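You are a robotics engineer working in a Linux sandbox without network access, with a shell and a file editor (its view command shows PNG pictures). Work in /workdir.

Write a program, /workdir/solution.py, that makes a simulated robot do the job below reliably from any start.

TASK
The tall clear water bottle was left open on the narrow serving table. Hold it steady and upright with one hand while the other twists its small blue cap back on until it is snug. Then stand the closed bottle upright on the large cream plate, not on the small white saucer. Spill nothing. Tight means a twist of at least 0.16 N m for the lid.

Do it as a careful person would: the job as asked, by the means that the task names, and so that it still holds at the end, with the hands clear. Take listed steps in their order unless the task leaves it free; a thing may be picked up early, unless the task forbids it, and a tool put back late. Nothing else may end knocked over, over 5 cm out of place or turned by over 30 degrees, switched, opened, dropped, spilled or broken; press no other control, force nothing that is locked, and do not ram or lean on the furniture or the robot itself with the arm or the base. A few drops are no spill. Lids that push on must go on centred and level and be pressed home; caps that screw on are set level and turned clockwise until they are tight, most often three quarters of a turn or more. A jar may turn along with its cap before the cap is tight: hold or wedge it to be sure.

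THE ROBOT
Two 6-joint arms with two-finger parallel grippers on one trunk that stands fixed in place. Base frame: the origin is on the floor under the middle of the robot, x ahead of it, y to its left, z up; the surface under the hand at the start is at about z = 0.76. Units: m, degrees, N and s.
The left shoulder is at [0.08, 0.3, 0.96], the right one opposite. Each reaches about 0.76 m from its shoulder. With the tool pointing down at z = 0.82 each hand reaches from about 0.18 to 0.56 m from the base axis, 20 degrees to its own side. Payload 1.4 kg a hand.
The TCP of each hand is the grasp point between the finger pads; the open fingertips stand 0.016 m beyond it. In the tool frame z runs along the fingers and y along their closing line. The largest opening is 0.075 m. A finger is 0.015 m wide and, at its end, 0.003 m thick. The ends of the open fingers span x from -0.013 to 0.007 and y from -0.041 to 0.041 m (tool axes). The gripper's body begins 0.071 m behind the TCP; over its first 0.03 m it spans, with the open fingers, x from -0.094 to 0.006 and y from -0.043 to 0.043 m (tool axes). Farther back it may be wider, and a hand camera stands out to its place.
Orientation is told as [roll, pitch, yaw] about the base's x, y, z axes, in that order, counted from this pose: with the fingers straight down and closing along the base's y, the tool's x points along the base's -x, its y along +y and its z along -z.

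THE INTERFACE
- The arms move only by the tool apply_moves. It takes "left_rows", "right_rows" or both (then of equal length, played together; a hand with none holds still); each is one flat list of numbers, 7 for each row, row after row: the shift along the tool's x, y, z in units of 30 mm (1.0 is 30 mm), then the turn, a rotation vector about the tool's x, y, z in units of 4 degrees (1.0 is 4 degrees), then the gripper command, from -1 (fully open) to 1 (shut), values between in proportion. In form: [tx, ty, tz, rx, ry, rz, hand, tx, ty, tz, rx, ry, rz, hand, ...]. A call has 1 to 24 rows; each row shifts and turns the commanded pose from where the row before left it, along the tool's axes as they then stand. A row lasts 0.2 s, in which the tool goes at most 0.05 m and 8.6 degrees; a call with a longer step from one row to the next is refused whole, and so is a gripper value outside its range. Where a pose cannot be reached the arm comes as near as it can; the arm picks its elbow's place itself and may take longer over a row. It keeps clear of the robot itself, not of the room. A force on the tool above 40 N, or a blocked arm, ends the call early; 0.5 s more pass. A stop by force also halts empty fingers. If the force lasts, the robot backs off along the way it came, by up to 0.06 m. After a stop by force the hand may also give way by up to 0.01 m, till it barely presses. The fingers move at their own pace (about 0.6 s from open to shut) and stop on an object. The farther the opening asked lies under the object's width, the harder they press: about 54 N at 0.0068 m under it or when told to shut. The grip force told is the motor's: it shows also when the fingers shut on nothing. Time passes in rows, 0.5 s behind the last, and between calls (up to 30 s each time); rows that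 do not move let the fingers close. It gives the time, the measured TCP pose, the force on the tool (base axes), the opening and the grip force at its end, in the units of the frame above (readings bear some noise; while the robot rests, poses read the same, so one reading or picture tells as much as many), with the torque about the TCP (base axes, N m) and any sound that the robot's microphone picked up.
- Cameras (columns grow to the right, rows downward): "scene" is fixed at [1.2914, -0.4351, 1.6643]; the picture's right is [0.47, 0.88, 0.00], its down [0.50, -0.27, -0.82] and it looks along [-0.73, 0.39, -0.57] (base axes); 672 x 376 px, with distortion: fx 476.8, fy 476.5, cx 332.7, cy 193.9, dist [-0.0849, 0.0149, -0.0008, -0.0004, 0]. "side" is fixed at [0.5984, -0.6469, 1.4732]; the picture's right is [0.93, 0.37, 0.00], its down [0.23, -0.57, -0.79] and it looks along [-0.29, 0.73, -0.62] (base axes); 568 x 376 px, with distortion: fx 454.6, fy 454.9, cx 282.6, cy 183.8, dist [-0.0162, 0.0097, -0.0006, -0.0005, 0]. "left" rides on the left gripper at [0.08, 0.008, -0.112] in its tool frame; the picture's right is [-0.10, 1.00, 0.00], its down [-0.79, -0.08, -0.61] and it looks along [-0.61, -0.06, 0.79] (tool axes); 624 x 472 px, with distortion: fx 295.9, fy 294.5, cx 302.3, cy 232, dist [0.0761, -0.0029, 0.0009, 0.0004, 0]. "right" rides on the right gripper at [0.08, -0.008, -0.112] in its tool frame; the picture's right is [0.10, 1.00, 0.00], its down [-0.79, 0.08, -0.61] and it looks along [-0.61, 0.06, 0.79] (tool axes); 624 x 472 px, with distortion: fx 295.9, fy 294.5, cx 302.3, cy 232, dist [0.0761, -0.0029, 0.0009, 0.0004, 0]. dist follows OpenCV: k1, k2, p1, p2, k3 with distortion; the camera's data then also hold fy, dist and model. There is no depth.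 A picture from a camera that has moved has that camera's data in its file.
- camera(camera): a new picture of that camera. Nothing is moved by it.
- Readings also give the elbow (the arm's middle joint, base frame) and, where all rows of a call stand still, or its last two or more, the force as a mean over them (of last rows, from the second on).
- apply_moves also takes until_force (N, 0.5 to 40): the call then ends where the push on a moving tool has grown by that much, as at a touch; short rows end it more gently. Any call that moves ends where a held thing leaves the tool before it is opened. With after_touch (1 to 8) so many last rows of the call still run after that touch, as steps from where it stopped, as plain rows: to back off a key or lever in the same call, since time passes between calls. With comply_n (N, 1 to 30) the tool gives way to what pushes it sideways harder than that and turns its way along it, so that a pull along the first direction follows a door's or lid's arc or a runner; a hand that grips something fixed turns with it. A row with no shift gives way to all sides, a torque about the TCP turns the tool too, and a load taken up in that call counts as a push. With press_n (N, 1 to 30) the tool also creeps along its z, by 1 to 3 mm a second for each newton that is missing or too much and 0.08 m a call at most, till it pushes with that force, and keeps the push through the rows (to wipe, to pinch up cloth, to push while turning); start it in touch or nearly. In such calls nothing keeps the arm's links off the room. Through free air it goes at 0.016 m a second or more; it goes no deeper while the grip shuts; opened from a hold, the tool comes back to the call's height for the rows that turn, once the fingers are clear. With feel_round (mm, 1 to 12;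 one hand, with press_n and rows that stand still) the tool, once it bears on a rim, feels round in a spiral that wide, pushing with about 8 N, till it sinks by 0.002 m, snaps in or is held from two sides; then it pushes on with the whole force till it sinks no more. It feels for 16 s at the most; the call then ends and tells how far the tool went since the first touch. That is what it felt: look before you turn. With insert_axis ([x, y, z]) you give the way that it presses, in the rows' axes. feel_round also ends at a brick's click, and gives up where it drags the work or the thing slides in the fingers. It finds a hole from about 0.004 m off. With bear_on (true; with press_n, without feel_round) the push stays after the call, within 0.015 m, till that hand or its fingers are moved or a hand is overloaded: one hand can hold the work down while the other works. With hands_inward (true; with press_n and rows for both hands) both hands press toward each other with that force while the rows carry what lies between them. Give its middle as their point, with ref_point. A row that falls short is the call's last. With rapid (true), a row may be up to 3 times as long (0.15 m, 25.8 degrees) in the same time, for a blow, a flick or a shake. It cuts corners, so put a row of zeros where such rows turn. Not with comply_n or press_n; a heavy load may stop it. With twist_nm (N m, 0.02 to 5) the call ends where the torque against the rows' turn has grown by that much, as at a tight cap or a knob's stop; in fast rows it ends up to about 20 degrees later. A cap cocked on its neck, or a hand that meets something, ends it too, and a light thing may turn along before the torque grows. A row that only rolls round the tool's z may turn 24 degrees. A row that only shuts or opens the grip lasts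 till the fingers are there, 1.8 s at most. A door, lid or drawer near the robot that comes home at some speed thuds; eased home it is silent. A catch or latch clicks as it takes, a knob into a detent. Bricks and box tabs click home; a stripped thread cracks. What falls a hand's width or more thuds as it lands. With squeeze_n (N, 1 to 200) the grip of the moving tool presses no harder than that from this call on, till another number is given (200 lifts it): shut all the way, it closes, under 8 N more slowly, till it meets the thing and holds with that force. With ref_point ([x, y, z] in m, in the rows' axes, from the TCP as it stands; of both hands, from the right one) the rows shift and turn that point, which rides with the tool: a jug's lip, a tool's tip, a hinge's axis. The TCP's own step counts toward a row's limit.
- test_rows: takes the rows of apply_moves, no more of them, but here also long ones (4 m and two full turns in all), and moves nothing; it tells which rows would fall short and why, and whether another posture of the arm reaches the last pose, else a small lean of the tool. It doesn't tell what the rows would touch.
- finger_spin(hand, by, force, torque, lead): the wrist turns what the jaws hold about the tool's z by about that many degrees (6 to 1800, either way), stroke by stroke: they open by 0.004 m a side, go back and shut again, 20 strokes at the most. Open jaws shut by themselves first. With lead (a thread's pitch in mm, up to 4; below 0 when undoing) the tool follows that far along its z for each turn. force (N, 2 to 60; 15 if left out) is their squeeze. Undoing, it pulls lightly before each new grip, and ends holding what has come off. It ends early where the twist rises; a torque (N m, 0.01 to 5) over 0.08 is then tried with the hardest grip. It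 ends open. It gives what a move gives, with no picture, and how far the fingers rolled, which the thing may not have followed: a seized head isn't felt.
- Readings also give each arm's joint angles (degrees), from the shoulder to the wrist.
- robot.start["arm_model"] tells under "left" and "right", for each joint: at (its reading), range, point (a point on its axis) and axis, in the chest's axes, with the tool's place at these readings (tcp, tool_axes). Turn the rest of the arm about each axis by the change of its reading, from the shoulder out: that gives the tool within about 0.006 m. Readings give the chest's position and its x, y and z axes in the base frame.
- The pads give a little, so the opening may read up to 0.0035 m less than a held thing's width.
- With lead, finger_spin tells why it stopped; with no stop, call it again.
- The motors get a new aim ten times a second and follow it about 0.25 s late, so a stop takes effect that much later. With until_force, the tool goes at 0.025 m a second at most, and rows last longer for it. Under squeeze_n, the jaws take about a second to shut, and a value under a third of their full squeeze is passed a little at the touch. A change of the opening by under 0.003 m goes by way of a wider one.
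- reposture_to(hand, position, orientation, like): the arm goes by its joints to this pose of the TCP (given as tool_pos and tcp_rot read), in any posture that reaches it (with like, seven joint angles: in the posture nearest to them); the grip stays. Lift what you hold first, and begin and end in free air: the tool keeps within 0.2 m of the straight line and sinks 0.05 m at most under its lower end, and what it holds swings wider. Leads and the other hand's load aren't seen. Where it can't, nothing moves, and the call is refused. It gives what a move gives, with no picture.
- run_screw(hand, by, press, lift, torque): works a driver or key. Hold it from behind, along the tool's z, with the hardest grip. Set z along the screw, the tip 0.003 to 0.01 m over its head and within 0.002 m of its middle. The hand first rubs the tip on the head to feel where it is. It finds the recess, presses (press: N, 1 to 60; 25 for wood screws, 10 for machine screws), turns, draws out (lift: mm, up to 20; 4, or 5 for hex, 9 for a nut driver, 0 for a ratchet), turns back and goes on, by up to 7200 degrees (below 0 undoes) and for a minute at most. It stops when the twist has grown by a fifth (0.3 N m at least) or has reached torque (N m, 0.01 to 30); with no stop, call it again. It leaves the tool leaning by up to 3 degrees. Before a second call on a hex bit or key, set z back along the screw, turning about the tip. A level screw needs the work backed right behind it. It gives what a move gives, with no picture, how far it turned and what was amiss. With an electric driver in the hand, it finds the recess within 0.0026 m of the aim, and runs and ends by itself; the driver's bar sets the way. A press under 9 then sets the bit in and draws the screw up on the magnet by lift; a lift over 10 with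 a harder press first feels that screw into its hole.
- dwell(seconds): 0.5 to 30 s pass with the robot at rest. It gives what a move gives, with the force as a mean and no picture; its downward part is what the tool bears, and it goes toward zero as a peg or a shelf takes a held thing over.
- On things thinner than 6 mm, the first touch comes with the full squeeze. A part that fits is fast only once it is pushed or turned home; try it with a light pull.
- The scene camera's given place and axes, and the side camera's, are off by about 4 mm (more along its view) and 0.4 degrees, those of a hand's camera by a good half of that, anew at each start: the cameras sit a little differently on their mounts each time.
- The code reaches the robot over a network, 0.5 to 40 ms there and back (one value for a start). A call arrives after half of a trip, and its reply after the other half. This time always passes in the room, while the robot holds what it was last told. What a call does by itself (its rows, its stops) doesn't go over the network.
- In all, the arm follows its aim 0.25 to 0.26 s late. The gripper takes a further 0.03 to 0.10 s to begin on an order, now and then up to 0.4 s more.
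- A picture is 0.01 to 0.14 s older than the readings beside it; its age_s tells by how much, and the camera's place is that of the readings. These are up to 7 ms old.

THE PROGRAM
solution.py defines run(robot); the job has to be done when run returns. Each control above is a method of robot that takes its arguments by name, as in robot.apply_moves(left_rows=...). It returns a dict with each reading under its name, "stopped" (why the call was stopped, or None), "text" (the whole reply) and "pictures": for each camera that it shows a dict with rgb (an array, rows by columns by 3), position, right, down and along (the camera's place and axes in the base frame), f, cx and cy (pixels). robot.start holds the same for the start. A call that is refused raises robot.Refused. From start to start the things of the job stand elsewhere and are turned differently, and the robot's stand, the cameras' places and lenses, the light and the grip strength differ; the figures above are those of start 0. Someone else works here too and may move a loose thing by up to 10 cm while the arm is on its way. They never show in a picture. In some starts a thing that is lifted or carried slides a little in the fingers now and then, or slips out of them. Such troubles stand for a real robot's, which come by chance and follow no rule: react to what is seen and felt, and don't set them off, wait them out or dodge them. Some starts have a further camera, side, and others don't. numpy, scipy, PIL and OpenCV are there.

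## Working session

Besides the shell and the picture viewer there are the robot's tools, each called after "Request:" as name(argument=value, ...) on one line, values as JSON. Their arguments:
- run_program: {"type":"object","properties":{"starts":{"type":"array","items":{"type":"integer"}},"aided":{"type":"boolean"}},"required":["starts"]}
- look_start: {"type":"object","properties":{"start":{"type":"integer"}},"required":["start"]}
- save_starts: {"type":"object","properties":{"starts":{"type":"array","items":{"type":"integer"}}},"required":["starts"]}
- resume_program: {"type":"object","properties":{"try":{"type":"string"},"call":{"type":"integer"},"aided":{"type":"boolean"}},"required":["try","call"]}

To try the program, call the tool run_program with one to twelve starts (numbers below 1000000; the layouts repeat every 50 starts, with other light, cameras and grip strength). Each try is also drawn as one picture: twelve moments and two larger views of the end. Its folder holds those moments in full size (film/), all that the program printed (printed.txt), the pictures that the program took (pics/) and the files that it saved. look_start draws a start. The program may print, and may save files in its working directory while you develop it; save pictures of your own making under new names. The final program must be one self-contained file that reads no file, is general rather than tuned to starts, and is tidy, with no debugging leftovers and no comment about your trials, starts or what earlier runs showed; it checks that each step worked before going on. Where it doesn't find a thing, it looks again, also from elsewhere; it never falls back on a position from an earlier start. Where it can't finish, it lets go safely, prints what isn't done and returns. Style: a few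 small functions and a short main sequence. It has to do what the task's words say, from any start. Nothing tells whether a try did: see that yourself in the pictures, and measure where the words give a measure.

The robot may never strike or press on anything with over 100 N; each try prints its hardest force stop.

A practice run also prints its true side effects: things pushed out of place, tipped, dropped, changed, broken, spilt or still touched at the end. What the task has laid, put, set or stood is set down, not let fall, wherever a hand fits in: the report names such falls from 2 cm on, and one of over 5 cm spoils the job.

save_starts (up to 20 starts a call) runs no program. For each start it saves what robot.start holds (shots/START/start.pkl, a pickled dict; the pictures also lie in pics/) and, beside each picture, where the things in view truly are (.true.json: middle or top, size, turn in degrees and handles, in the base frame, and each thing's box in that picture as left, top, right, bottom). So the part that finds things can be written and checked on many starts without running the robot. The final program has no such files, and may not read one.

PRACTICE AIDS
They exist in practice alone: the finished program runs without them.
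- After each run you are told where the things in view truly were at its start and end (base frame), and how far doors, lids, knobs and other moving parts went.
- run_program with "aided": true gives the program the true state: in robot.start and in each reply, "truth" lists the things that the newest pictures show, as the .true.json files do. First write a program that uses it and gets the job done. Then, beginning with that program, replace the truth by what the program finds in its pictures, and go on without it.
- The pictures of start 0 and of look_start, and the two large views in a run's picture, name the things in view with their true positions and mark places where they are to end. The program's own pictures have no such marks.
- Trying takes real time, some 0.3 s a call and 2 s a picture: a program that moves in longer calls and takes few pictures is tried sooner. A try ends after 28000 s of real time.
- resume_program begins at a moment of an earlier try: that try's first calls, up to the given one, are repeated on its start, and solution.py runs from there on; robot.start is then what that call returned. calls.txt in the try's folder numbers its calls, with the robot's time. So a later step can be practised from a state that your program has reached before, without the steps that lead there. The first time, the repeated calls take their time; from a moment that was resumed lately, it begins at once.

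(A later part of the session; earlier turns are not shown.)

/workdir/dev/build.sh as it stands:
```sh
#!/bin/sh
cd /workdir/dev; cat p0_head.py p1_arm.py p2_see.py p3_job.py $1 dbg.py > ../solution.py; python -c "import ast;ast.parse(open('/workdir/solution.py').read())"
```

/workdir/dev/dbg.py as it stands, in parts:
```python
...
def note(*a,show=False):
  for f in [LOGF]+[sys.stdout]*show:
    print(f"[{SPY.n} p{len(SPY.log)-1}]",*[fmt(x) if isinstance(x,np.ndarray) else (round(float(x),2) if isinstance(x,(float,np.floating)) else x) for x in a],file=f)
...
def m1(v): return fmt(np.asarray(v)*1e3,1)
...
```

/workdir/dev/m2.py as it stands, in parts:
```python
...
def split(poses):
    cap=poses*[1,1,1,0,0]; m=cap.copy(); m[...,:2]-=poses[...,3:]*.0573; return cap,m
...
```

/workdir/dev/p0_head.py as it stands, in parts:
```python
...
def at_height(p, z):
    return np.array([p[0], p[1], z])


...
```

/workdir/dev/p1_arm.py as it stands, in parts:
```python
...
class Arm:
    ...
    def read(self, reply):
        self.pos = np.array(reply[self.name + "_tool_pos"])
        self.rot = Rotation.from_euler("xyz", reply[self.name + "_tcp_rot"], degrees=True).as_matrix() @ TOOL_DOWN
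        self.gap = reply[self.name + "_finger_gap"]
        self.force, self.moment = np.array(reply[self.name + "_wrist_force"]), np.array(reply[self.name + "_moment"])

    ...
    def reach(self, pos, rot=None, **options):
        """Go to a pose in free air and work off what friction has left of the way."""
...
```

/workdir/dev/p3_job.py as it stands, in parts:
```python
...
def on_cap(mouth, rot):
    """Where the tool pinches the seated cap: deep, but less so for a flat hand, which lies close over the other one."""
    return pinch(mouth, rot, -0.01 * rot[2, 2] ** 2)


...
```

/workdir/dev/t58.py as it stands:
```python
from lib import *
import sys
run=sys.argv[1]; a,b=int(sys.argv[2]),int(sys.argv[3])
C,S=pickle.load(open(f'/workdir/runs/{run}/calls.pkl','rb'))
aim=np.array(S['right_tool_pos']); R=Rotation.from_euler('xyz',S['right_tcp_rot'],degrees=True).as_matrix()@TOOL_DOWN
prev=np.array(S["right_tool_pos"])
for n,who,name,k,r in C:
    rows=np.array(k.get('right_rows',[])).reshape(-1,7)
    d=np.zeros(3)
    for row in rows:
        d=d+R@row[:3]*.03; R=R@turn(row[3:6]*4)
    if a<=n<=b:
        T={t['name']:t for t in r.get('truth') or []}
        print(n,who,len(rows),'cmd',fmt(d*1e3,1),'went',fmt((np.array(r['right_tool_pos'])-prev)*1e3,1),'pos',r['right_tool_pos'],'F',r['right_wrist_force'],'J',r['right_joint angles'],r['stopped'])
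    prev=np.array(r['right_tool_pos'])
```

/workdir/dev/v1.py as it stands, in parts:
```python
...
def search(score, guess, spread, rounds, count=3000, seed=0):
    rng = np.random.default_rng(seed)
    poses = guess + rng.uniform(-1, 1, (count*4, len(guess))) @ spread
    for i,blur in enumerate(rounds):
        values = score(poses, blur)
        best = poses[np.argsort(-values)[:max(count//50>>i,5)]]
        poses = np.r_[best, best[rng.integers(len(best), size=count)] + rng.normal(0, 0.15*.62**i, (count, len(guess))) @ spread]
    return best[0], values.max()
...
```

Request:
run_program(starts=[7023,7027,7010,7038], aided=true)

```text
start 7023: the program ran to its end; ended at 291 s after 240 calls; force stops 0; side effects: none; picture: runs/088_start7023/film.png
truly, at the start (base frame, m): water bottle middle [0.449, -0.122, 0.866], turned 168.0 degrees; side plate middle [0.491, 0.292, 0.77], turned 6.0 degrees; lid middle [0.541, -0.34, 0.766], turned -90.0 degrees; cloth napkin middle [0.823, -0.251, 0.768]
truly, at the end (base frame, m): water bottle middle [0.485, 0.289, 0.873], turned -144.0 degrees; side plate middle [0.491, 0.292, 0.77], turned 6.0 degrees; lid middle [0.485, 0.289, 0.976], turned 80.0 degrees
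[101 p23] SEATED after 2 want [-0.2,0.0] B[449,-123,867]t0 C[449,-123,973]t0y-58
Trouble: the right hand did not get to its place
[165 p34] TEXT regrip ['right hand out of reach, approached as f']
Trouble: the right hand did not get to its place
[169 p34] RESYNC right [-1,-7,8]
The cap is tight after 267 degrees, with 0.59 N m at the wrist.
Done: the closed bottle stands on the plate.

start 7027: the program ran to its end; ended at 296 s after 233 calls; force stops 0; side effects: none; picture: runs/088_start7027/film.png
truly, at the start (base frame, m): water bottle middle [0.468, -0.13, 0.866], turned -60.0 degrees; side plate middle [0.545, 0.249, 0.77], turned -1.0 degrees; lid middle [0.55, -0.34, 0.766], turned -90.0 degrees; cloth napkin middle [0.823, -0.251, 0.768]
truly, at the end (base frame, m): water bottle middle [0.535, 0.247, 0.873], turned -21.0 degrees; side plate middle [0.545, 0.249, 0.77], turned -1.0 degrees; lid middle [0.535, 0.247, 0.976], turned 65.0 degrees
[87 p22] SEATED after 1 want [0.8,0.0] B[469,-131,867]t1 C[469,-130,973]t1y-64
The cap is tight after 274 degrees, with 0.57 N m at the wrist.
[145 p36] watch 0.56 45.5 0.0 true 0.5
Trouble: the bottle has slid down in the hand
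[209 p57] watch 0.56 41.8 0.0 true -0.6
Done: the closed bottle stands on the plate.

start 7010: the program ran to its end; ended at 210 s after 167 calls; force stops 0; side effects: none; picture: runs/088_start7010/film.png
truly, at the start (base frame, m): water bottle middle [0.425, -0.112, 0.866], turned 140.0 degrees; side plate middle [0.531, 0.149, 0.77], turned -124.0 degrees; lid middle [0.52, -0.34, 0.766], turned -90.0 degrees; cloth napkin middle [0.823, -0.251, 0.768]
truly, at the end (base frame, m): water bottle middle [0.537, 0.142, 0.873], turned 171.0 degrees; side plate middle [0.531, 0.149, 0.77], turned -124.0 degrees; lid middle [0.537, 0.142, 0.976], turned 65.0 degrees
[84 p21] SEATED after 1 want [0.8,0.0] B[425,-114,867]t0 C[426,-114,973]t0y-56
The cap is tight after 270 degrees, with 0.49 N m at the wrist.
Done: the closed bottle stands on the plate.

start 7038: the program ran to its end; ended at 215 s after 175 calls; force stops 0; side effects: none; picture: runs/088_start7038/film.png
truly, at the start (base frame, m): water bottle middle [0.433, -0.15, 0.866], turned -57.0 degrees; side plate middle [0.436, 0.168, 0.77], turned 101.0 degrees; lid middle [0.43, -0.364, 0.766], turned -90.0 degrees; cloth napkin middle [0.773, -0.201, 0.768]
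truly, at the end (base frame, m): water bottle middle [0.452, 0.189, 0.873], turned 2.0 degrees; side plate middle [0.436, 0.168, 0.77], turned 101.0 degrees; lid middle [0.452, 0.189, 0.976], turned 46.0 degrees
[88 p23] SEATED after 3 want [-0.5,0.2] B[434,-151,867]t0 C[434,-151,974]t4y-58
The cap is tight after 318 degrees, with 0.42 N m at the wrist.
Done: the closed bottle stands on the plate.
```

View /workdir/dev/o.png

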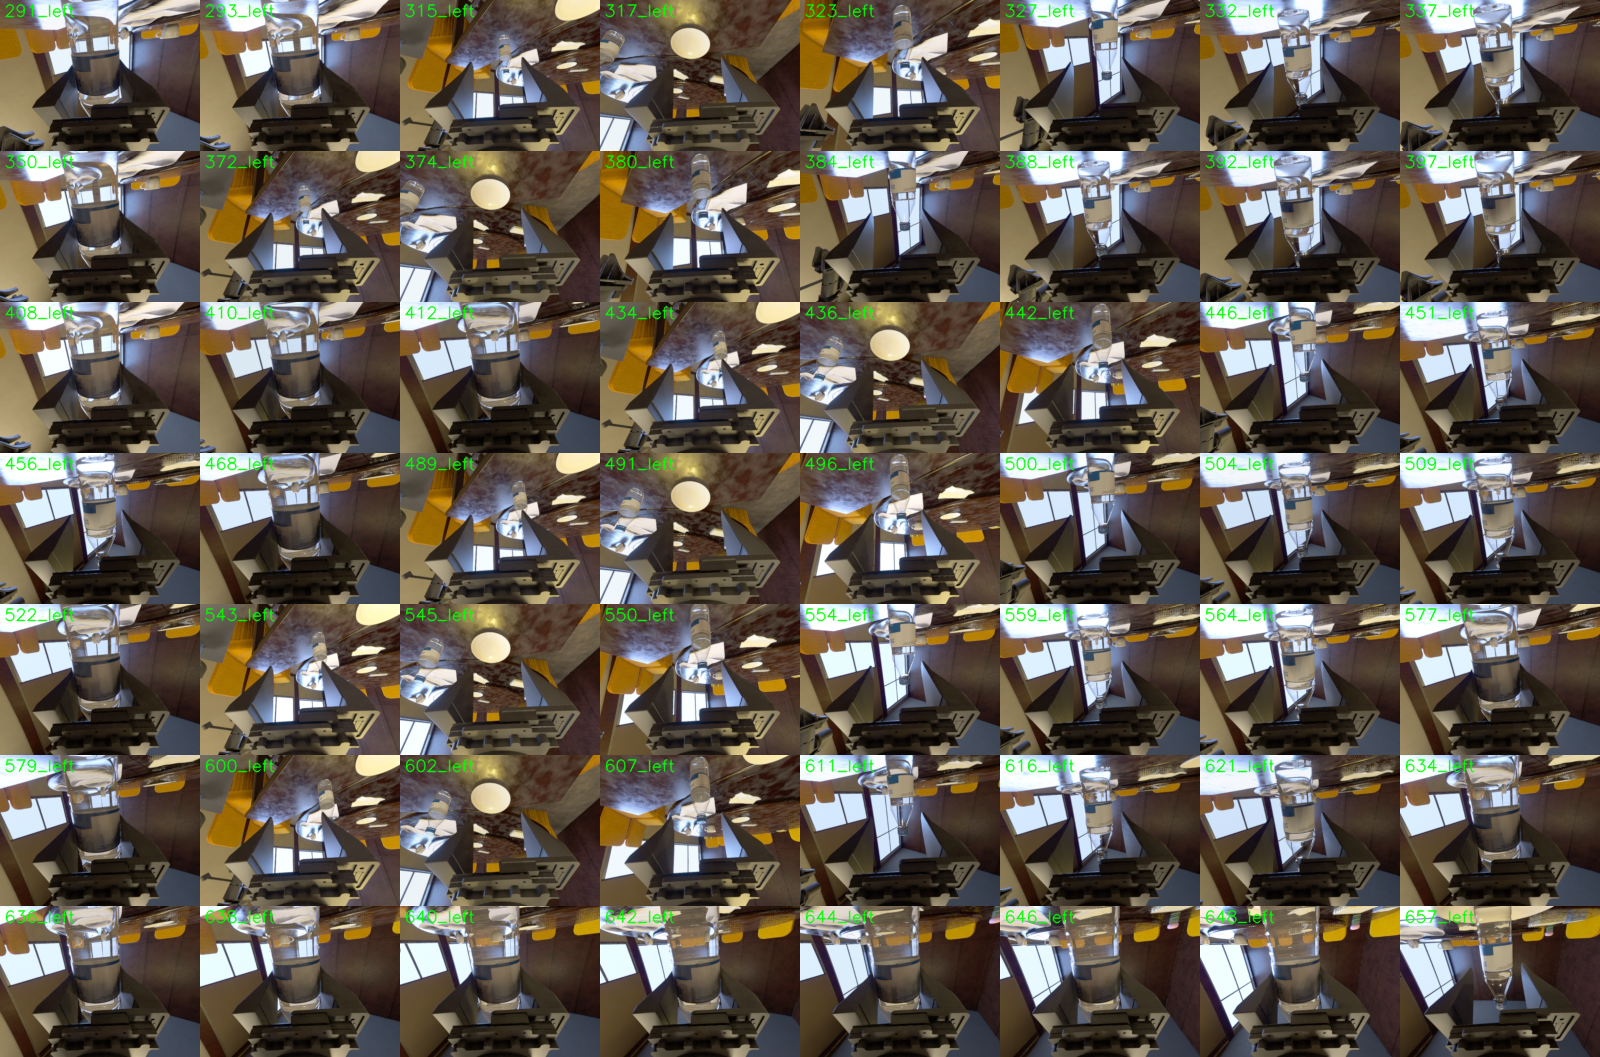

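```bash
cd /workdir/dev; cp final_v3.py ../solution.py; sed -n '/SEATED/,$p' ../runs/088_start7023/notes.txt | cut -c1-230 | head -50; echo; sed -n '/SEATED/,$p' ../runs/088_start7038/notes.txt | cut -c1-230 | head -40; timeout 100 python t58.py 088_start7023 101 175 | cut -c1-230
```

```text
[101 p23] SEATED after 2 want [-0.2,0.0] B[449,-123,867]t0 C[449,-123,973]t0y-58
[102 p24] neck_capped 0.84 [-1.1,-1.0,2.2]
[102 p24] ranges 78 [70.000,-25.000] -46.88
[103 p24] stroke False 24.36 [0.11] 30.5 B[450,-123,867]t0 C[450,-122,973]t1y-82
[108 p25] neck_capped 0.89 [0.3,2.1,-0.8]
[113 p26] neck_capped 0.87 [-0.2,2.0,-3.0]
[118 p27] neck_capped 0.88 [-0.0,-0.1,-0.6]
[121 p28] neck_capped 0.87 [0.2,-0.3,-0.2]
[122 p28] pinch 78 30.7 [0.3,-0.2,-0.3] [-1.9,0.6,2.7]
[123 p28] stroke False 94.48 [0.09] 30.7 B[452,-121,867]t2 C[453,-116,972]t3y-177
[128 p29] neck_capped 0.88 [2.2,2.3,-1.1]
[133 p30] neck_capped 0.87 [-0.4,0.3,-0.5]
[134 p30] pinch 78 31.0 [0.6,-0.7,1.6] [-1.9,1.0,1.5]
[135 p30] stroke False 94.76 [0.08] 30.7 B[453,-120,868]t3 C[454,-114,972]t4y87
[140 p31] neck_capped 0.87 [1.6,0.3,-2.0]
[144 p31] TROUBLE the right hand did not get to its place B[448,-124,867]t2 C[445,-122,971]t2y85
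[148 p31] ranges 78 [71.000,-19.000] -46.88
[153 p32] neck_capped 0.89 [-1.2,-5.4,1.4]
[156 p33] neck_capped 0.87 [-0.5,0.8,-2.6]
[161 p34] neck_capped 0.87 [-2.5,1.2,-5.0]
[165 p34] TEXT regrip ['right hand out of reach, approached as f']
[165 p34] TROUBLE the right hand did not get to its place B[448,-125,867]t2 C[444,-123,971]t2y85
[169 p34] RESYNC right [-1,-7,8]
[170 p34] ranges 78 [70.000,-25.000] -46.88
[175 p35] neck_capped 0.9 [1.1,0.2,-1.7]
[178 p36] neck_capped 0.89 [-0.2,1.9,-3.3]
[182 p37] neck_capped 0.88 [-0.8,1.5,-0.4]
[183 p37] pinch 78 31.0 [0.9,-1.5,-0.2] [-1.6,0.5,0.3]
[192 p37] stroke True 53.28 [-0.07,0.25,0.28,0.34,0.35,0.36,0.38,0.36,0.59] 30.7 B[450,-124,867]t2 C[450,-120,971]t2y33
[199 p39] plate [2,0] [-41,-416] B[450,-124,867]t2 C[450,-121,971]t2y33
[200 p39] carry 0 4.4 [-0,2,-10] lag [10,-13,44] 63.4 B[449,-121,895]t1 C[451,-121,998]t1y34
[201 p40] watch 0.76 -2.0 0.0 true 1.6
[202 p40] carry 0.09 4.6 [-3,-1,-10] lag [14,-10,45] 63.4 B[466,-85,895]t1 C[468,-85,998]t1y38
[203 p41] watch 0.76 -1.9 0.0 true 1.2
[204 p41] carry 0.1 4.81 [-1,-0,-9] lag [14,-10,45] 63.4 B[483,-45,897]t1 C[485,-45,1000]t1y42
[205 p42] watch 0.68 -2.8 0.0 true 0.7
[206 p42] carry 0.11 4.96 [-1,-3,-7] lag [15,-7,43] 63.4 B[496,-7,900]t1 C[497,-6,1003]t1y46
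[207 p43] watch 0.68 -2.7 0.0 true -0.8
[208 p43] carry 0.12 5.05 [0,-1,-9] lag [14,-8,45] 63.4 B[506,34,899]t1 C[507,35,1002]t1y50
[209 p44] watch 0.66 -3.5 0.0 true -1.2
[210 p44] carry 0.14 5.2 [2,-1,-5] lag [14,-6,41] 63.4 B[514,74,903]t1 C[514,76,1006]t1y55
[211 p45] watch 0.62 -1.7 0.0 true -1.5
[212 p45] carry 0.17 5.2 [0,-2,-7] lag [16,-5,43] 63.4 B[515,112,901]t1 C[516,114,1005]t1y59
[213 p46] watch 0.63 -1.6 0.0 true -1.7
[214 p46] carry 0.2 5.29 [1,0,-6] lag [16,-5,42] 63.4 B[515,152,902]t1 C[516,154,1005]t1y63
[215 p47] watch 0.64 -1.7 0.0 true -1.8
[216 p47] carry 0.25 5.34 [1,-0,-5] lag [16,-4,40] 63.4 B[513,189,904]t2 C[512,191,1007]t2y67
[217 p48] watch 0.64 -1.6 0.0 true -2.5
[218 p48] carry 0.33 5.34 [-1,0,-7] lag [18,-3,41] 63.4 B[505,225,903]t1 C[504,227,1006]t1y71
[219 p49] watch 0.66 -2.3 0.0 true -3.1

[88 p23] SEATED after 3 want [-0.5,0.2] B[434,-151,867]t0 C[434,-151,974]t4y-58
[89 p24] neck_capped 0.85 [-0.5,-0.1,0.6]
[89 p24] ranges 84 [66.000,-44.000] -51.19
[90 p24] stroke False 44.54 [0.10] 30.5 B[434,-151,867]t1 C[434,-152,973]t1y-102
[95 p25] neck_capped 0.92 [-0.2,0.8,2.2]
[100 p26] neck_capped 0.92 [0.5,0.3,-0.4]
[101 p26] pinch 84 30.7 [-0.8,0.1,-0.5] [1.0,1.0,1.7]
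[102 p26] stroke False 109.12 [0.09] 30.7 B[435,-151,867]t0 C[435,-151,972]t0y149
[107 p27] neck_capped 0.92 [-1.0,-0.6,-0.4]
[112 p28] neck_capped 0.92 [0.9,0.5,-0.5]
[113 p28] pinch 84 30.5 [-1.0,-0.2,1.6] [0.1,-0.2,1.0]
[114 p28] stroke False 109.19 [0.11] 30.5 B[435,-151,867]t0 C[435,-151,971]t0y41
[119 p29] neck_capped 0.92 [0.7,0.9,-4.6]
[123 p30] neck_capped 0.92 [0.5,1.1,-0.6]
[124 p30] pinch 84 30.7 [-1.4,-1.3,0.1] [0.2,0.1,1.2]
[131 p30] stroke True 55.36 [-0.19,0.18,0.33,0.35,0.38,0.40,0.42] 30.7 B[434,-151,867]t1 C[434,-149,970]t1y-13
[138 p32] plate [1,7] [-2,-319] B[434,-151,867]t1 C[434,-149,970]t1y-13
[139 p32] carry 0 4.4 [0,-2,-8] lag [7,-8,45] 63.3 B[433,-150,896]t1 C[435,-150,999]t1y-13
[140 p33] watch 0.89 5.5 0.0 true 3.7
[141 p33] carry 0.11 4.51 [-2,-3,-8] lag [10,-6,45] 63.3 B[445,-114,895]t1 C[446,-115,999]t1y-7
[142 p34] watch 0.86 5.7 0.0 true 3.3
[143 p34] carry 0.12 4.64 [-1,-3,-7] lag [10,-6,43] 63.3 B[458,-74,897]t1 C[459,-75,1000]t1y0
[144 p35] watch 0.84 5.3 0.0 true 2.9
[145 p35] carry 0.14 4.7 [-2,-2,-8] lag [11,-6,43] 63.3 B[466,-34,896]t1 C[467,-36,1000]t1y7
[146 p36] watch 0.82 5.2 0.0 true 2.7
[147 p36] carry 0.17 4.82 [-1,-2,-7] lag [10,-6,41] 63.3 B[473,4,898]t1 C[473,2,1001]t1y14
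[148 p37] watch 0.81 4.8 0.0 true 1.4
[149 p37] carry 0.2 4.9 [0,-3,-4] lag [10,-4,37] 63.0 B[475,41,901]t2 C[474,38,1004]t2y18
[150 p38] watch 0.78 6.6 0.0 true 1.3
[151 p38] carry 0.25 4.87 [0,-3,-5] lag [10,-4,35] 63.0 B[474,79,901]t3 C[473,74,1004]t3y25
[152 p39] watch 0.8 6.3 0.0 true 1.0
[153 p39] carry 0.33 4.85 [0,-2,-6] lag [9,-4,33] 63.0 B[470,115,900]t3 C[469,109,1004]t3y32
[154 p40] watch 0.76 6.2 0.0 true 1.0
[155 p40] carry 0.5 4.87 [-0,-2,-4] lag [10,-3,30] 62.8 B[463,149,903]t3 C[462,142,1006]t3y39
[156 p41] watch 0.81 6.4 0.0 true -0.6
[157 p41] carry 1.0 4.83 [-0,-4,-4] lag [9,-1,26] 62.8 B[453,180,904]t4 C[453,173,1007]t4y46
[158 p42] watch 0.83 6.6 0.0 true -1.0
[160 p44] plate [-0,8] [17,12] B[453,180,904]t4 C[453,173,1007]t4y46
[162 p44] set down [-1,-2,4] -5 62.7 B[455,182,874]t4 C[457,176,977]t4y46
[166 p45] end 1.01 [-3.700,5.500] [16,21] B[452,189,873]t0 C[452,189,976]t0y46
101 land 2 cmd [-0.0,-0.0,-4.0] went [0.0,0.4,-0.3] pos [0.4435, -0.1205, 0.991] F [5.3, 2.5, 5.7] J [25.1, 19.8, 0.0, 79.7, 55.3, 90.3, 0.7] None
103 swing 4 cmd [0.1,4.4,-2.0] went [-1.2,6.0,-0.7] pos [0.4423, -0.1145, 0.9903] F [-3.5, -2.9, -0.7] J [27.0, 20.6, 0.0, 78.6, 57.2, 99.4, 25.5] None
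104 stroke 1 cmd [-1.4,2.6,7.9] went [0.0,-0.3,0.6] pos [0.4423, -0.1148, 0.9909] F [-1.6, -1.8, -1.2] J [26.9, 20.6, 0.0, 78.5, 57.2, 99.2, 25.7] None
105 stroke 1 cmd [-0.0,-0.0,-0.0] went [0.2,0.0,1.5] pos [0.4425, -0.1148, 0.9924] F [-2.6, -2.2, -2.0] J [26.9, 20.7, 0.0, 78.0, 57.7, 99.3, 25.7] None
106 regrip 3 cmd [7.7,-5.0,9.3] went [7.2,-3.8,9.0] pos [0.4497, -0.1186, 1.0014] F [-9.0, -3.9, -4.8] J [24.6, 37.7, 0.0, 48.4, 82.6, 95.4, 24.4] None
107 swing 11 cmd [1.7,-3.6,-0.8] went [11.4,-1.2,1.1] pos [0.4611, -0.1198, 1.0025] F [1.2, 1.0, 1.3] J [25.0, 38.6, 0.0, 46.5, 83.6, 81.8, -43.4] None
109 regrip 3 cmd [1.0,2.3,-13.6] went [-7.1,-1.5,-17.2] pos [0.454, -0.1213, 0.9853] F [3.3, 1.2, 1.5] J [25.2, 38.8, 0.0, 50.2, 82.7, 81.8, -43.3] None
110 regrip 1 cmd [-1.0,0.4,-0.1] went [-1.6,-0.7,-4.7] pos [0.4524, -0.122, 0.9806] F [6.2, 2.7, 2.3] J [25.2, 38.2, 0.0, 52.3, 81.5, 81.8, -43.4] None
111 regrip 1 cmd [0.3,1.0,3.7] went [0.4,0.6,3.3] pos [0.4528, -0.1214, 0.9839] F [-1.5, -1.7, -3.3] J [25.3, 37.9, 0.0, 52.0, 81.6, 81.8, -43.8] None
112 regrip 1 cmd [-0.1,0.5,1.0] went [-0.3,0.7,0.6] pos [0.4525, -0.1207, 0.9845] F [-1.5, -0.7, -2.2] J [25.4, 37.8, 0.0, 52.0, 81.7, 81.8, -43.8] None
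114 regrip 2 cmd [0.6,0.0,-7.6] went [0.0,0.6,0.1] pos [0.4525, -0.1201, 0.9846] F [-1.2, -1.9, -0.7] J [25.4, 37.9, 0.0, 51.9, 81.6, 81.7, -43.5] None
115 regrip 1 cmd [0.0,1.1,-1.9] went [1.1,1.4,-0.1] pos [0.4536, -0.1187, 0.9845] F [2.0, -0.3, 2.0] J [25.5, 37.9, 0.0, 51.9, 81.3, 81.7, -43.5] None
116 regrip 1 cmd [-0.9,-0.0,-1.8] went [-1.2,-0.4,-6.5] pos [0.4524, -0.1191, 0.978] F [3.4, 0.1, 1.0] J [25.5, 38.0, 0.0, 53.3, 80.5, 81.7, -43.4] None
117 regrip 1 cmd [0.1,0.3,3.4] went [-0.7,-0.4,0.4] pos [0.4517, -0.1195, 0.9784] F [5.4, 2.2, 0.9] J [25.5, 37.9, 0.0, 53.3, 80.7, 81.6, -43.4] None
119 regrip 1 cmd [0.7,-1.4,-0.3] went [0.8,-0.4,0.8] pos [0.4525, -0.1199, 0.9792] F [-5.5, -3.0, -5.0] J [25.4, 37.9, 0.0, 53.1, 80.7, 81.7, -43.5] None
120 regrip 1 cmd [-0.0,0.9,2.0] went [0.5,0.6,1.9] pos [0.453, -0.1193, 0.9811] F [-6.7, -3.8, -5.1] J [25.5, 37.9, 0.0, 52.6, 80.9, 81.7, -43.4] None
122 regrip 1 cmd [-0.0,-0.0,-0.0] went [-1.9,0.6,2.7] pos [0.4511, -0.1187, 0.9838] F [-1.5, -1.2, -0.2] J [25.6, 37.9, 0.0, 52.0, 81.6, 81.4, -43.3] None
123 swing 15 cmd [-2.8,2.7,-2.0] went [0.5,10.5,-0.6] pos [0.4516, -0.1082, 0.9832] F [-11.1, -5.7, -1.4] J [24.8, 37.9, 0.0, 52.2, 81.1, 97.9, 49.2] None
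124 stroke 1 cmd [1.9,7.0,1.6] went [1.1,1.0,0.3] pos [0.4527, -0.1072, 0.9835] F [0.0, -1.8, -0.3] J [24.8, 38.3, 0.0, 51.5, 81.4, 97.7, 49.1] None
125 stroke 1 cmd [-0.0,-0.0,-0.0] went [0.2,-0.4,0.0] pos [0.4529, -0.1076, 0.9835] F [-2.9, -1.8, -1.3] J [24.7, 38.3, 0.0, 51.5, 81.4, 97.7, 49.1] None
126 regrip 2 cmd [-3.4,-6.1,12.9] went [2.9,-1.9,16.0] pos [0.4558, -0.1095, 0.9995] F [-4.0, -1.7, -2.8] J [24.7, 38.6, 0.0, 47.2, 84.0, 98.6, 49.0] None
127 swing 15 cmd [3.4,-5.2,-0.0] went [3.8,-7.6,-0.2] pos [0.4596, -0.1171, 0.9993] F [-9.7, -4.0, -5.8] J [25.3, 38.8, 0.0, 46.8, 83.6, 81.5, -43.4] None
129 regrip 3 cmd [1.6,3.1,-13.5] went [-5.1,0.1,-18.0] pos [0.4545, -0.117, 0.9813] F [4.6, 1.8, 2.8] J [25.6, 39.1, 0.0, 50.5, 82.0, 81.6, -43.4] None
130 regrip 1 cmd [-1.0,0.5,1.1] went [-0.4,0.2,-0.1] pos [0.4541, -0.1168, 0.9812] F [5.4, 1.4, 2.1] J [25.6, 39.1, 0.0, 50.6, 82.0, 81.5, -43.3] None
131 regrip 1 cmd [-0.7,0.3,1.2] went [-1.2,-0.2,-1.2] pos [0.4529, -0.117, 0.98] F [8.3, 3.2, 2.6] J [25.7, 38.3, 0.0, 52.2, 81.0, 81.7, -43.2] None
132 regrip 1 cmd [0.3,0.5,2.1] went [0.5,0.3,3.8] pos [0.4534, -0.1167, 0.9838] F [-2.1, -1.7, -2.5] J [25.7, 38.3, 0.0, 51.4, 81.5, 81.7, -43.2] None
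134 regrip 1 cmd [-0.0,-0.0,-0.0] went [-1.9,1.0,1.5] pos [0.4515, -0.1157, 0.9853] F [-4.2, -2.0, -0.4] J [26.0, 38.2, 0.0, 51.1, 81.9, 81.8, -43.1] None
135 swing 15 cmd [-1.8,4.0,-2.0] went [2.2,9.0,-0.3] pos [0.4537, -0.1067, 0.985] F [-2.8, -1.0, -0.2] J [25.1, 39.9, 0.0, 48.4, 83.6, 98.6, 49.5] None
136 stroke 1 cmd [3.6,4.4,-0.1] went [0.5,0.4,-0.2] pos [0.4542, -0.1063, 0.9848] F [-12.6, -4.7, -1.9] J [25.0, 40.2, 0.0, 48.0, 83.7, 98.4, 49.3] None
137 stroke 1 cmd [-0.0,-0.0,-0.0] went [0.2,-0.1,0.2] pos [0.4544, -0.1064, 0.985] F [-7.3, -3.5, -4.9] J [25.0, 40.2, 0.0, 48.0, 83.7, 98.4, 49.3] None
138 regrip 2 cmd [-5.7,-5.0,11.7] went [4.8,0.5,8.7] pos [0.4592, -0.1059, 0.9937] F [-4.0, -0.5, -2.8] J [24.9, 40.1, 0.0, 46.0, 84.0, 98.6, 49.1] None
139 swing 15 cmd [4.0,-5.6,-0.6] went [6.9,-7.6,7.3] pos [0.4661, -0.1135, 1.001] F [4.0, 1.9, 1.8] J [25.3, 40.0, 0.0, 44.6, 83.4, 81.4, -43.2] None
141 regrip 3 cmd [1.1,1.9,-12.8] went [-2.4,-1.5,-3.1] pos [0.4637, -0.115, 0.9979] F [6.8, 2.0, 7.4] J [25.3, 38.4, 0.0, 48.0, 81.7, 81.6, -43.3] None
142 regrip 1 cmd [-8.5,-0.3,-11.7] went [-2.1,-0.6,-0.4] pos [0.4616, -0.1156, 0.9975] F [7.3, 1.5, 11.7] J [25.5, 37.0, 0.0, 50.6, 80.0, 82.0, -43.1] None
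143 regrip 1 cmd [-6.8,0.2,-11.3] went [-1.6,0.3,-1.0] pos [0.46, -0.1153, 0.9965] F [5.4, 0.2, 13.2] J [25.7, 37.1, 0.0, 50.6, 80.3, 82.3, -43.2] None
144 regrip 1 cmd [-5.5,-0.1,-10.5] went [-1.1,-0.3,-1.0] pos [0.4589, -0.1156, 0.9955] F [5.8, 0.1, 17.1] J [25.8, 36.4, 0.0, 51.9, 79.6, 82.3, -43.1] None
145 back_off 1 cmd [-0.0,-0.0,-0.0] went [0.0,0.0,0.0] pos [0.4589, -0.1156, 0.9955] F [5.4, -0.3, 16.6] J [25.8, 36.4, 0.0, 51.9, 79.6, 82.3, -43.1] None
146 park 3 cmd [-4.2,-1.5,24.4] went [-1.6,-1.1,1.6] pos [0.4573, -0.1167, 0.9971] F [1.8, -2.1, 5.1] J [25.9, 37.0, 0.0, 50.5, 81.1, 82.8, -43.1] None
147 park 4 cmd [-0.0,-0.0,75.8] went [-29.2,-0.4,51.3] pos [0.4281, -0.1171, 1.0484] F [1.7, 1.3, 1.3] J [23.6, 25.9, 0.0, 56.6, 80.5, 72.6, -43.6] None
148 park 20 cmd [-133.2,-268.3,30.0] went [-128.6,-268.3,33.4] pos [0.2995, -0.3854, 1.0818] F [3.9, 0.1, 3.0] J [-19.6, -8.0, 0.0, 88.1, 80.1, 90.0, 0.1] None
149 tighten_cap 20 cmd [148.7,268.7,-53.9] went [157.1,272.7,-48.3] pos [0.4566, -0.1127, 1.0335] F [0.0, 0.0, -0.5] J [25.2, 37.1, 0.0, 41.9, 83.5, 89.9, 0.1] None
150 tighten_cap 1 cmd [-10.2,-3.1,-6.0] went [-13.2,-3.9,-19.8] pos [0.4434, -0.1166, 1.0137] F [8.7, 3.4, 2.0] J [25.5, 37.1, 0.0, 46.5, 84.0, 89.9, 0.1] None
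151 tighten_cap 1 cmd [-0.1,-0.2,8.9] went [0.0,0.4,10.3] pos [0.4434, -0.1162, 1.024] F [1.2, 0.4, -0.8] J [25.6, 36.0, 0.0, 45.9, 84.1, 90.0, 0.0] None
152 tighten_cap 1 cmd [0.3,-0.4,1.1] went [-1.0,-1.0,2.8] pos [0.4424, -0.1172, 1.0268] F [4.2, 1.6, 1.7] J [25.5, 35.4, 0.0, 46.1, 84.0, 90.0, 0.0] None
154 regrip 5 cmd [14.7,1.1,-29.8] went [5.5,-1.1,-21.4] pos [0.4479, -0.1183, 1.0054] F [-8.9, -3.8, -5.1] J [25.1, 38.0, 0.0, 46.9, 83.0, 89.9, -0.3] None
155 swing 7 cmd [1.4,-2.1,-0.9] went [12.6,0.5,-2.6] pos [0.4605, -0.1178, 1.0028] F [-10.5, -4.4, -6.1] J [25.3, 38.6, 0.0, 46.4, 83.7, 81.8, -44.2] None
157 regrip 3 cmd [0.1,1.1,-15.2] went [-2.6,-0.5,-4.9] pos [0.4579, -0.1183, 0.9979] F [8.4, 3.6, 7.6] J [25.4, 36.6, 0.0, 51.1, 80.8, 81.8, -44.2] None
158 regrip 1 cmd [-6.4,-1.6,-11.0] went [-1.0,-1.2,-0.8] pos [0.4569, -0.1195, 0.9971] F [7.9, 3.8, 11.4] J [25.3, 35.3, 0.0, 53.4, 79.3, 81.7, -44.4] None
159 regrip 1 cmd [-5.6,-0.6,-10.4] went [-1.5,0.6,-0.9] pos [0.4554, -0.1189, 0.9962] F [5.5, 0.9, 13.7] J [25.5, 35.1, 0.0, 53.9, 79.1, 81.7, -44.3] None
160 regrip 1 cmd [-4.4,-1.1,-9.6] went [-0.8,-0.2,-1.6] pos [0.4546, -0.1191, 0.9946] F [-3.5, -2.0, 11.2] J [25.5, 35.5, 0.0, 53.5, 79.7, 81.7, -44.4] None
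162 regrip 6 cmd [14.0,4.4,26.0] went [1.1,-0.3,2.3] pos [0.4557, -0.1194, 0.9969] F [0.4, -0.9, 4.3] J [25.4, 35.0, 0.0, 53.9, 79.1, 81.9, -44.3] None
163 regrip 1 cmd [-6.7,0.3,-14.2] went [-0.5,0.5,-0.6] pos [0.4552, -0.1189, 0.9963] F [-0.8, -1.6, 9.8] J [25.5, 34.1, 0.0, 55.4, 77.9, 81.8, -44.3] None
164 regrip 1 cmd [-6.3,-0.1,-13.7] went [-0.4,0.1,-0.7] pos [0.4548, -0.1188, 0.9956] F [6.7, 1.0, 17.5] J [25.5, 33.9, 0.0, 56.0, 77.6, 81.7, -44.2] None
165 regrip 1 cmd [-6.0,-0.2,-13.2] went [-0.6,0.3,-0.9] pos [0.4542, -0.1185, 0.9947] F [0.6, -3.3, 14.5] J [25.6, 34.3, 0.0, 55.6, 78.0, 81.7, -44.2] None
166 back_off 1 cmd [-0.0,-0.0,-0.0] went [-0.1,0.0,-0.1] pos [0.4541, -0.1185, 0.9946] F [-1.2, -2.9, 14.1] J [25.6, 34.3, 0.0, 55.6, 78.0, 81.7, -44.2] None
167 park 3 cmd [3.5,1.5,27.4] went [0.7,0.4,1.1] pos [0.4548, -0.1181, 0.9957] F [4.4, 0.0, 8.9] J [25.8, 38.6, 0.0, 48.1, 83.9, 82.3, -44.2] None
168 park 3 cmd [5.1,2.1,27.1] went [-3.7,7.9,2.2] pos [0.4511, -0.1102, 0.9979] F [7.0, 2.9, 2.2] J [23.1, 38.2, 0.0, 48.5, 83.7, 72.2, -45.1] None
169 park 20 cmd [-145.0,-263.6,78.7] went [-154.8,-268.3,74.2] pos [0.2963, -0.3785, 1.0721] F [2.6, -0.1, 2.1] J [-14.0, -2.6, 0.0, 85.0, 85.9, 97.4, 2.9] None
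170 park 3 cmd [-1.3,-6.8,8.0] went [-4.6,-8.7,8.9] pos [0.2917, -0.3872, 1.081] F [1.2, 0.5, 2.1] J [-20.2, -9.5, 0.0, 89.5, 80.2, 90.7, 0.2] None
171 tighten_cap 20 cmd [149.8,261.2,-58.4] went [155.0,261.4,-49.8] pos [0.4467, -0.1258, 1.0312] F [0.9, -0.8, 0.0] J [24.4, 34.8, 0.0, 46.0, 83.9, 90.5, 0.5] None
172 tighten_cap 1 cmd [-3.4,3.1,-3.0] went [-3.1,4.3,-1.8] pos [0.4436, -0.1215, 1.0294] F [3.6, 1.5, 2.7] J [24.9, 35.0, 0.0, 46.3, 83.9, 90.0, 0.4] None
173 tighten_cap 1 cmd [-0.9,-0.3,-1.6] went [-2.7,-1.6,-6.0] pos [0.4409, -0.1231, 1.0234] F [-4.5, -1.7, -3.8] J [24.9, 35.1, 0.0, 47.5, 84.0, 90.0, 0.2] None
174 tighten_cap 1 cmd [1.1,0.9,2.8] went [2.7,2.3,3.4] pos [0.4436, -0.1208, 1.0268] F [3.6, 1.9, 1.4] J [25.0, 35.3, 0.0, 46.4, 83.9, 90.1, 0.2] None
```

```bash
cd /workdir/dev; grep -n "def watch_grip" -A14 p3_job.py; grep -n "def regrip" -A22 p3_job.py
cat > t104.py <<'E'
import glob,re,numpy as np
R=[]
for f in sorted(glob.glob('/workdir/runs/0[6-8]*/notes.txt')):
    for l in open(f):
        m=re.search(r'\] watch ([-\d.]+) ([-\d.]+) ([-\d.]+) true ([-\d.]+)',l)
        if m: R.append((f.split('/')[-2],*map(float,m.groups())))
A=np.array([r[1:] for r in R]); print(len(A), 'score pct',np.percentile(A[:,0],[1,5,25,50,75]))
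print('alarms (seen>slid+8), by score')
for r in sorted((r for r in R if r[2]>r[3]+8 and r[1]>0.45),key=lambda r:r[1]): print(r, 'FALSE' if abs(r[2]-r[4])>12 else '')
E
timeout 100 python t104.py | head -120; grep -l "right hand did not get" ../runs/0[5-8]*/printed.txt
```

```text
146:def watch_grip(arm):
147-    """See by its label whether the bottle has slid down in the fingers, and note how high it is held now."""
148-    if arm.gap < 0.057:
149-        return
150-    axis, slid = arm.rot @ facing(0, GRIP_PITCH)[2], arm.grip_height - arm.first_height
151-    label = arm.pos - 0.005 * arm.rot[:, 2] + (LABEL_TOP - GRIP_HEIGHT - 0.026 - min(slid, 0.02)) * axis
152-    pose, score = fit(arm.look(), bottle_held, np.r_[label, axis[:2] / axis[2]], 0.006, 0.014, 0.03, 8, count=1500)
153-    seen = (arm.pos - pose[:3]) @ axis_of(pose) + LABEL_TOP - GRIP_HEIGHT
154-    note('watch',score,m1(seen),m1(slid),'true',m1(arm.pos[2]-arm.first_height-(truth('b')[2]-.1065)),show=bool(score>.55 and seen>slid+.008)) #D
155-    if score > 0.55 and seen > slid + 0.008:
156-        arm.grip_height = arm.first_height + seen
157-
158-
159-def carry(arm, spot, onto_plate=False):
160-    """Bring the held bottle to hang low over a spot, in short steps, watching the grip after each."""
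439:def regrip(arm, mouth, yaw, pitch):
440-    """Turn the open hand back to a heading, above the other hand; centre it on the cap and pinch. Returns the mouth."""
441-    arm.glide(pinch(mouth, rot := facing(yaw_of(arm.rot), pitch), 0.004), rot, speed=0.06)
442-    swing(arm, mouth, yaw - yaw_of(rot))
443-    rot = facing(yaw, pitch)
444-    for window in (0.018, 0.014, 0.008, 0.008):
445-        mouth = find_mouth(arm.look(), neck_capped, mouth, window, window)
446-        if np.linalg.norm(on_cap(mouth, rot) - arm.pos) < 0.002:
447-            break
448-        arm.reach(on_cap(mouth, rot), rot, speed=0.04)
449-    z0=arm.pos #D
450-    arm.fingers(1, squeeze_n=35)
451-    note('pinch',pitch,arm.gap*1e3,m1(z0-on_cap(mouth,rot)),m1(arm.pos-z0)) #D
452-    if not holds_cap(arm):
453-        raise Trouble("the cap was not gripped again")
454-    return arm.pos - on_cap(np.zeros(3), arm.rot)
455-
456-
457-# ---------------------------------------------------------------- the job
458-
459-class Job:
460-    """The steps of the job, and what is known of its state."""
461-
2355 score pct [0.43 0.48 0.62 0.68 0.73]
alarms (seen>slid+8), by score
('065_start259', 0.46, 11.2, 0.0, 3.8) 
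('068_start478', 0.46, 16.2, 0.0, 0.7) FALSE
('068_start478', 0.46, 15.0, 0.0, 0.4) FALSE
('068_start478', 0.46, 11.0, 0.0, 0.8) 
('069_start3603', 0.46, 14.0, 0.0, 2.8) 
('070_start6003', 0.46, 22.7, 0.0, 3.5) FALSE
('070_start6006', 0.46, 11.6, 0.0, 2.2) 
('070_start6011', 0.46, 11.2, 0.0, 1.5) 
('071_start6017', 0.46, 12.2, 0.0, 0.7) 
('082_start6044', 0.46, 13.4, 0.0, -1.1) FALSE
('082_start6048', 0.46, 9.0, 0.0, 1.3) 
('082_start6048', 0.46, 8.7, 0.0, 2.0) 
('070_start6011', 0.47, 13.8, 0.0, 1.3) FALSE
('070_start6011', 0.47, 9.4, 0.0, 2.0) 
('078_start6003', 0.47, 23.5, 0.0, 2.0) FALSE
('082_start6103', 0.47, 23.1, 0.0, 1.3) FALSE
('083_start6126', 0.47, 9.4, 0.4, -0.7) 
('065_start1101', 0.48, 13.2, 0.0, -5.2) FALSE
('065_start463', 0.48, 9.2, 0.0, 1.1) 
('067_start3213', 0.48, 11.1, 0.0, 2.2) 
('069_start3603', 0.48, 40.2, 0.0, 3.7) FALSE
('069_start478', 0.48, 10.4, 0.0, 7.1) 
('070_start6004', 0.48, 12.8, 0.0, 0.3) FALSE
('070_start6006', 0.48, 13.2, 0.0, 2.1) 
('082_start6044', 0.48, 9.3, 0.0, -0.7) 
('082_start6044', 0.48, 12.0, 0.0, -1.2) FALSE
('083_start6126', 0.48, 9.6, 0.4, -0.3) 
('065_start478', 0.49, 10.1, 0.0, 0.2) 
('068_start478', 0.49, 35.6, 0.0, 1.0) FALSE
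('071_start6017', 0.49, 45.1, 0.0, 0.4) FALSE
('081_start6037', 0.49, 16.2, 3.4, -2.6) FALSE
('081_start6041', 0.49, 13.8, 0.0, 1.6) FALSE
('081_start6043', 0.49, 12.1, 0.0, -2.9) FALSE
('082_start6048', 0.49, 15.9, 0.0, 2.0) FALSE
('082_start6063', 0.49, 8.7, 0.0, 0.3) 
('082_start6078', 0.49, 40.8, 0.0, -4.0) FALSE
('061_start463', 0.5, 34.1, 0.0, 33.2) 
('069_start3213', 0.5, 9.9, 0.0, 1.1) 
('069_start3213', 0.5, 8.8, 0.0, 0.8) 
('070_start6007', 0.5, 42.4, 0.0, -1.7) FALSE
('071_start6023', 0.5, 40.8, 0.0, 0.1) FALSE
('078_start6025', 0.5, 13.6, 0.0, -4.9) FALSE
('081_start6039', 0.5, 41.7, 0.0, -1.0) FALSE
('082_start6047', 0.5, 39.5, 1.3, 0.4) FALSE
('082_start6053', 0.5, 35.7, 0.0, 1.5) FALSE
('082_start6078', 0.5, 41.6, 0.0, -2.1) FALSE
('082_start6078', 0.5, 41.4, 0.0, -3.2) FALSE
('083_start6126', 0.5, 12.7, 0.0, 2.5) 
('083_start6126', 0.5, 9.2, 0.4, -1.3) 
('088_start7027', 0.5, 44.0, 0.0, 0.0) FALSE
('070_start6003', 0.51, 24.6, 0.0, 3.2) FALSE
('070_start6004', 0.51, 13.7, 0.0, -0.8) FALSE
('070_start6011', 0.51, 43.1, 0.0, 1.7) FALSE
('071_start6016', 0.51, 10.6, 0.0, -2.3) FALSE
('078_start6028', 0.51, 8.1, 0.0, 1.3) 
('081_start6034', 0.51, 9.5, 0.0, 2.5) 
('081_start6039', 0.51, 43.5, 0.0, -0.8) FALSE
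('082_start6044', 0.51, 11.9, 0.0, 0.5) 
('082_start6044', 0.51, 14.1, 0.0, -0.9) FALSE
('083_start6126', 0.51, 13.3, 0.0, 3.4) 
('069_start3213', 0.52, 9.5, 0.0, 1.8) 
('078_start6025', 0.52, 16.0, 0.0, 1.2) FALSE
('081_start6039', 0.52, 40.7, 0.0, -0.2) FALSE
('082_start6047', 0.52, 39.9, 1.3, 1.6) FALSE
('082_start6078', 0.52, 39.8, 0.0, -1.2) FALSE
('082_start6078', 0.52, 41.8, 0.0, -4.1) FALSE
('069_start3213', 0.53, 9.7, 0.0, 0.5) 
('070_start6011', 0.53, 42.4, 0.0, -0.2) FALSE
('078_start6025', 0.53, 16.2, 0.0, 1.4) FALSE
('078_start6025', 0.53, 16.7, 0.0, -10.7) FALSE
('083_start6126', 0.53, 13.4, 0.0, 1.2) FALSE
('088_start7027', 0.53, 43.7, 0.0, 1.7) FALSE
('081_start6039', 0.54, 42.5, 0.0, 0.0) FALSE
('081_start6039', 0.54, 43.1, 0.0, -1.4) FALSE
('081_start6040', 0.54, 42.7, 0.0, 1.2) FALSE
('070_start6000', 0.55, 11.1, 0.0, 0.0) 
('088_start7027', 0.55, 42.6, 0.0, 1.4) FALSE
('082_start6078', 0.56, 37.7, 0.0, 1.2) FALSE
('088_start7027', 0.56, 45.5, 0.0, 0.5) FALSE
('088_start7027', 0.56, 41.8, 0.0, -0.6) FALSE
('065_start96', 0.58, 38.5, 0.0, 40.6) 
('068_start96', 0.59, 10.6, 0.0, 5.9) 
('070_start6008', 0.59, 8.1, 0.0, 1.0) 
('069_start478', 0.6, 10.4, 0.2, 8.1) 
('069_start96', 0.61, 7.9, -1.6, 2.4) 
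('061_start478', 0.62, 8.1, -0.7, 4.4) 
('081_start6042', 0.62, 9.0, 0.0, 6.4) 
('064_start424', 0.63, 31.3, 0.0, 33.5) 
('064_start463', 0.63, 44.1, 0.0, 46.7) 
('064_start478', 0.63, 35.8, 0.0, 40.7) 
('061_start99', 0.65, 22.0, 4.3, 16.9) 
('065_start463', 0.67, 37.1, 0.0, 38.1) 
('061_start478', 0.68, 10.6, 0.0, 15.1) 
('061_start403', 0.69, 33.8, 0.0, 39.6) 
('062_start249', 0.69, 12.5, 0.0, 10.1) 
('071_start6012', 0.69, 8.9, 0.0, 1.8) 
('065_start403', 0.7, 34.0, 0.0, 36.3) 
('065_start437', 0.7, 7.6, -4.0, -3.1) 
('069_start268', 0.7, 12.5, 0.0, 10.6) 
('070_start6009', 0.7, 9.7, 0.0, 6.4) 
('062_start249', 0.71, 13.1, 0.0, 9.9) 
('067_start3213', 0.71, 36.4, 0.0, 39.8) 
('081_start6037', 0.71, 3.4, -4.8, -2.0) 
('061_start99', 0.72, 11.1, 0.0, 9.2) 
('068_start449', 0.72, 8.5, 0.0, 3.6) 
('062_start403', 0.73, 30.0, 0.0, 36.6) 
('065_start199', 0.73, 9.6, -1.3, 2.9) 
('070_start6009', 0.73, 18.6, 9.7, 12.4) 
('064_start99', 0.74, 10.6, 0.0, 11.4) 
('082_start6096', 0.74, 6.5, -2.0, -1.6) 
('083_start6125', 0.74, 9.3, 0.0, 7.5) 
('062_start463', 0.75, 8.1, 0.0, 11.7) 
('081_start6042', 0.75, 17.7, 9.0, 14.8) 
('064_start463', 0.76, 39.3, 0.0, 42.2) 
('081_start6033', 0.76, 7.5, -1.1, 2.2) 
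('082_start6099', 0.76, 8.8, 0.0, 7.3) 
('060_start444', 0.77, 10.3, 0.0, 8.0) 
('069_start3603', 0.77, 10.3, 0.0, 5.0) 
../runs/058_start1101/printed.txt
../runs/059_start1101/printed.txt
../runs/061_start1101/printed.txt
../runs/062_start1101/printed.txt
../runs/065_start424/printed.txt
../runs/085_start7023/printed.txt
../runs/088_start7023/printed.txt
```

```bash
cd /workdir/dev; mkdir -p bak11; cp p0_head.py p1_arm.py p2_see.py p3_job.py bak11/
python - <<'E'
s=open('p3_job.py').read()
s=s.replace("if score > 0.55 and seen > slid + 0.008:","if score > 0.58 and seen > slid + 0.008:").replace("show=bool(score>.55 and seen>slid+.008)","show=bool(score>.58 and seen>slid+.008)")
old="""        if np.linalg.norm(on_cap(mouth, rot) - arm.pos) < 0.002:
            break
        arm.reach(on_cap(mouth, rot), rot, speed=0.04)
"""
new="""        grip = on_cap(mouth, rot)
        note('aside',m1((grip-arm.pos)@rot[:,1]),m1((grip-arm.pos)[2]),show=bool(abs((grip-arm.pos)@rot[:,1])>.008)) #D
        if np.linalg.norm(grip - arm.pos) < 0.002:
            break
        if abs((grip - arm.pos) @ rot[:, 1]) > 0.008:  # a fingertip would come down on the cap's top
            arm.reach(at_height(grip, arm.pos[2]), rot, speed=0.04)
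        arm.reach(grip, rot, speed=0.04)
"""
assert old in s
open('p3_job.py','w').write(s.replace(old,new))
E
./build.sh
```

```text
(no output)
```

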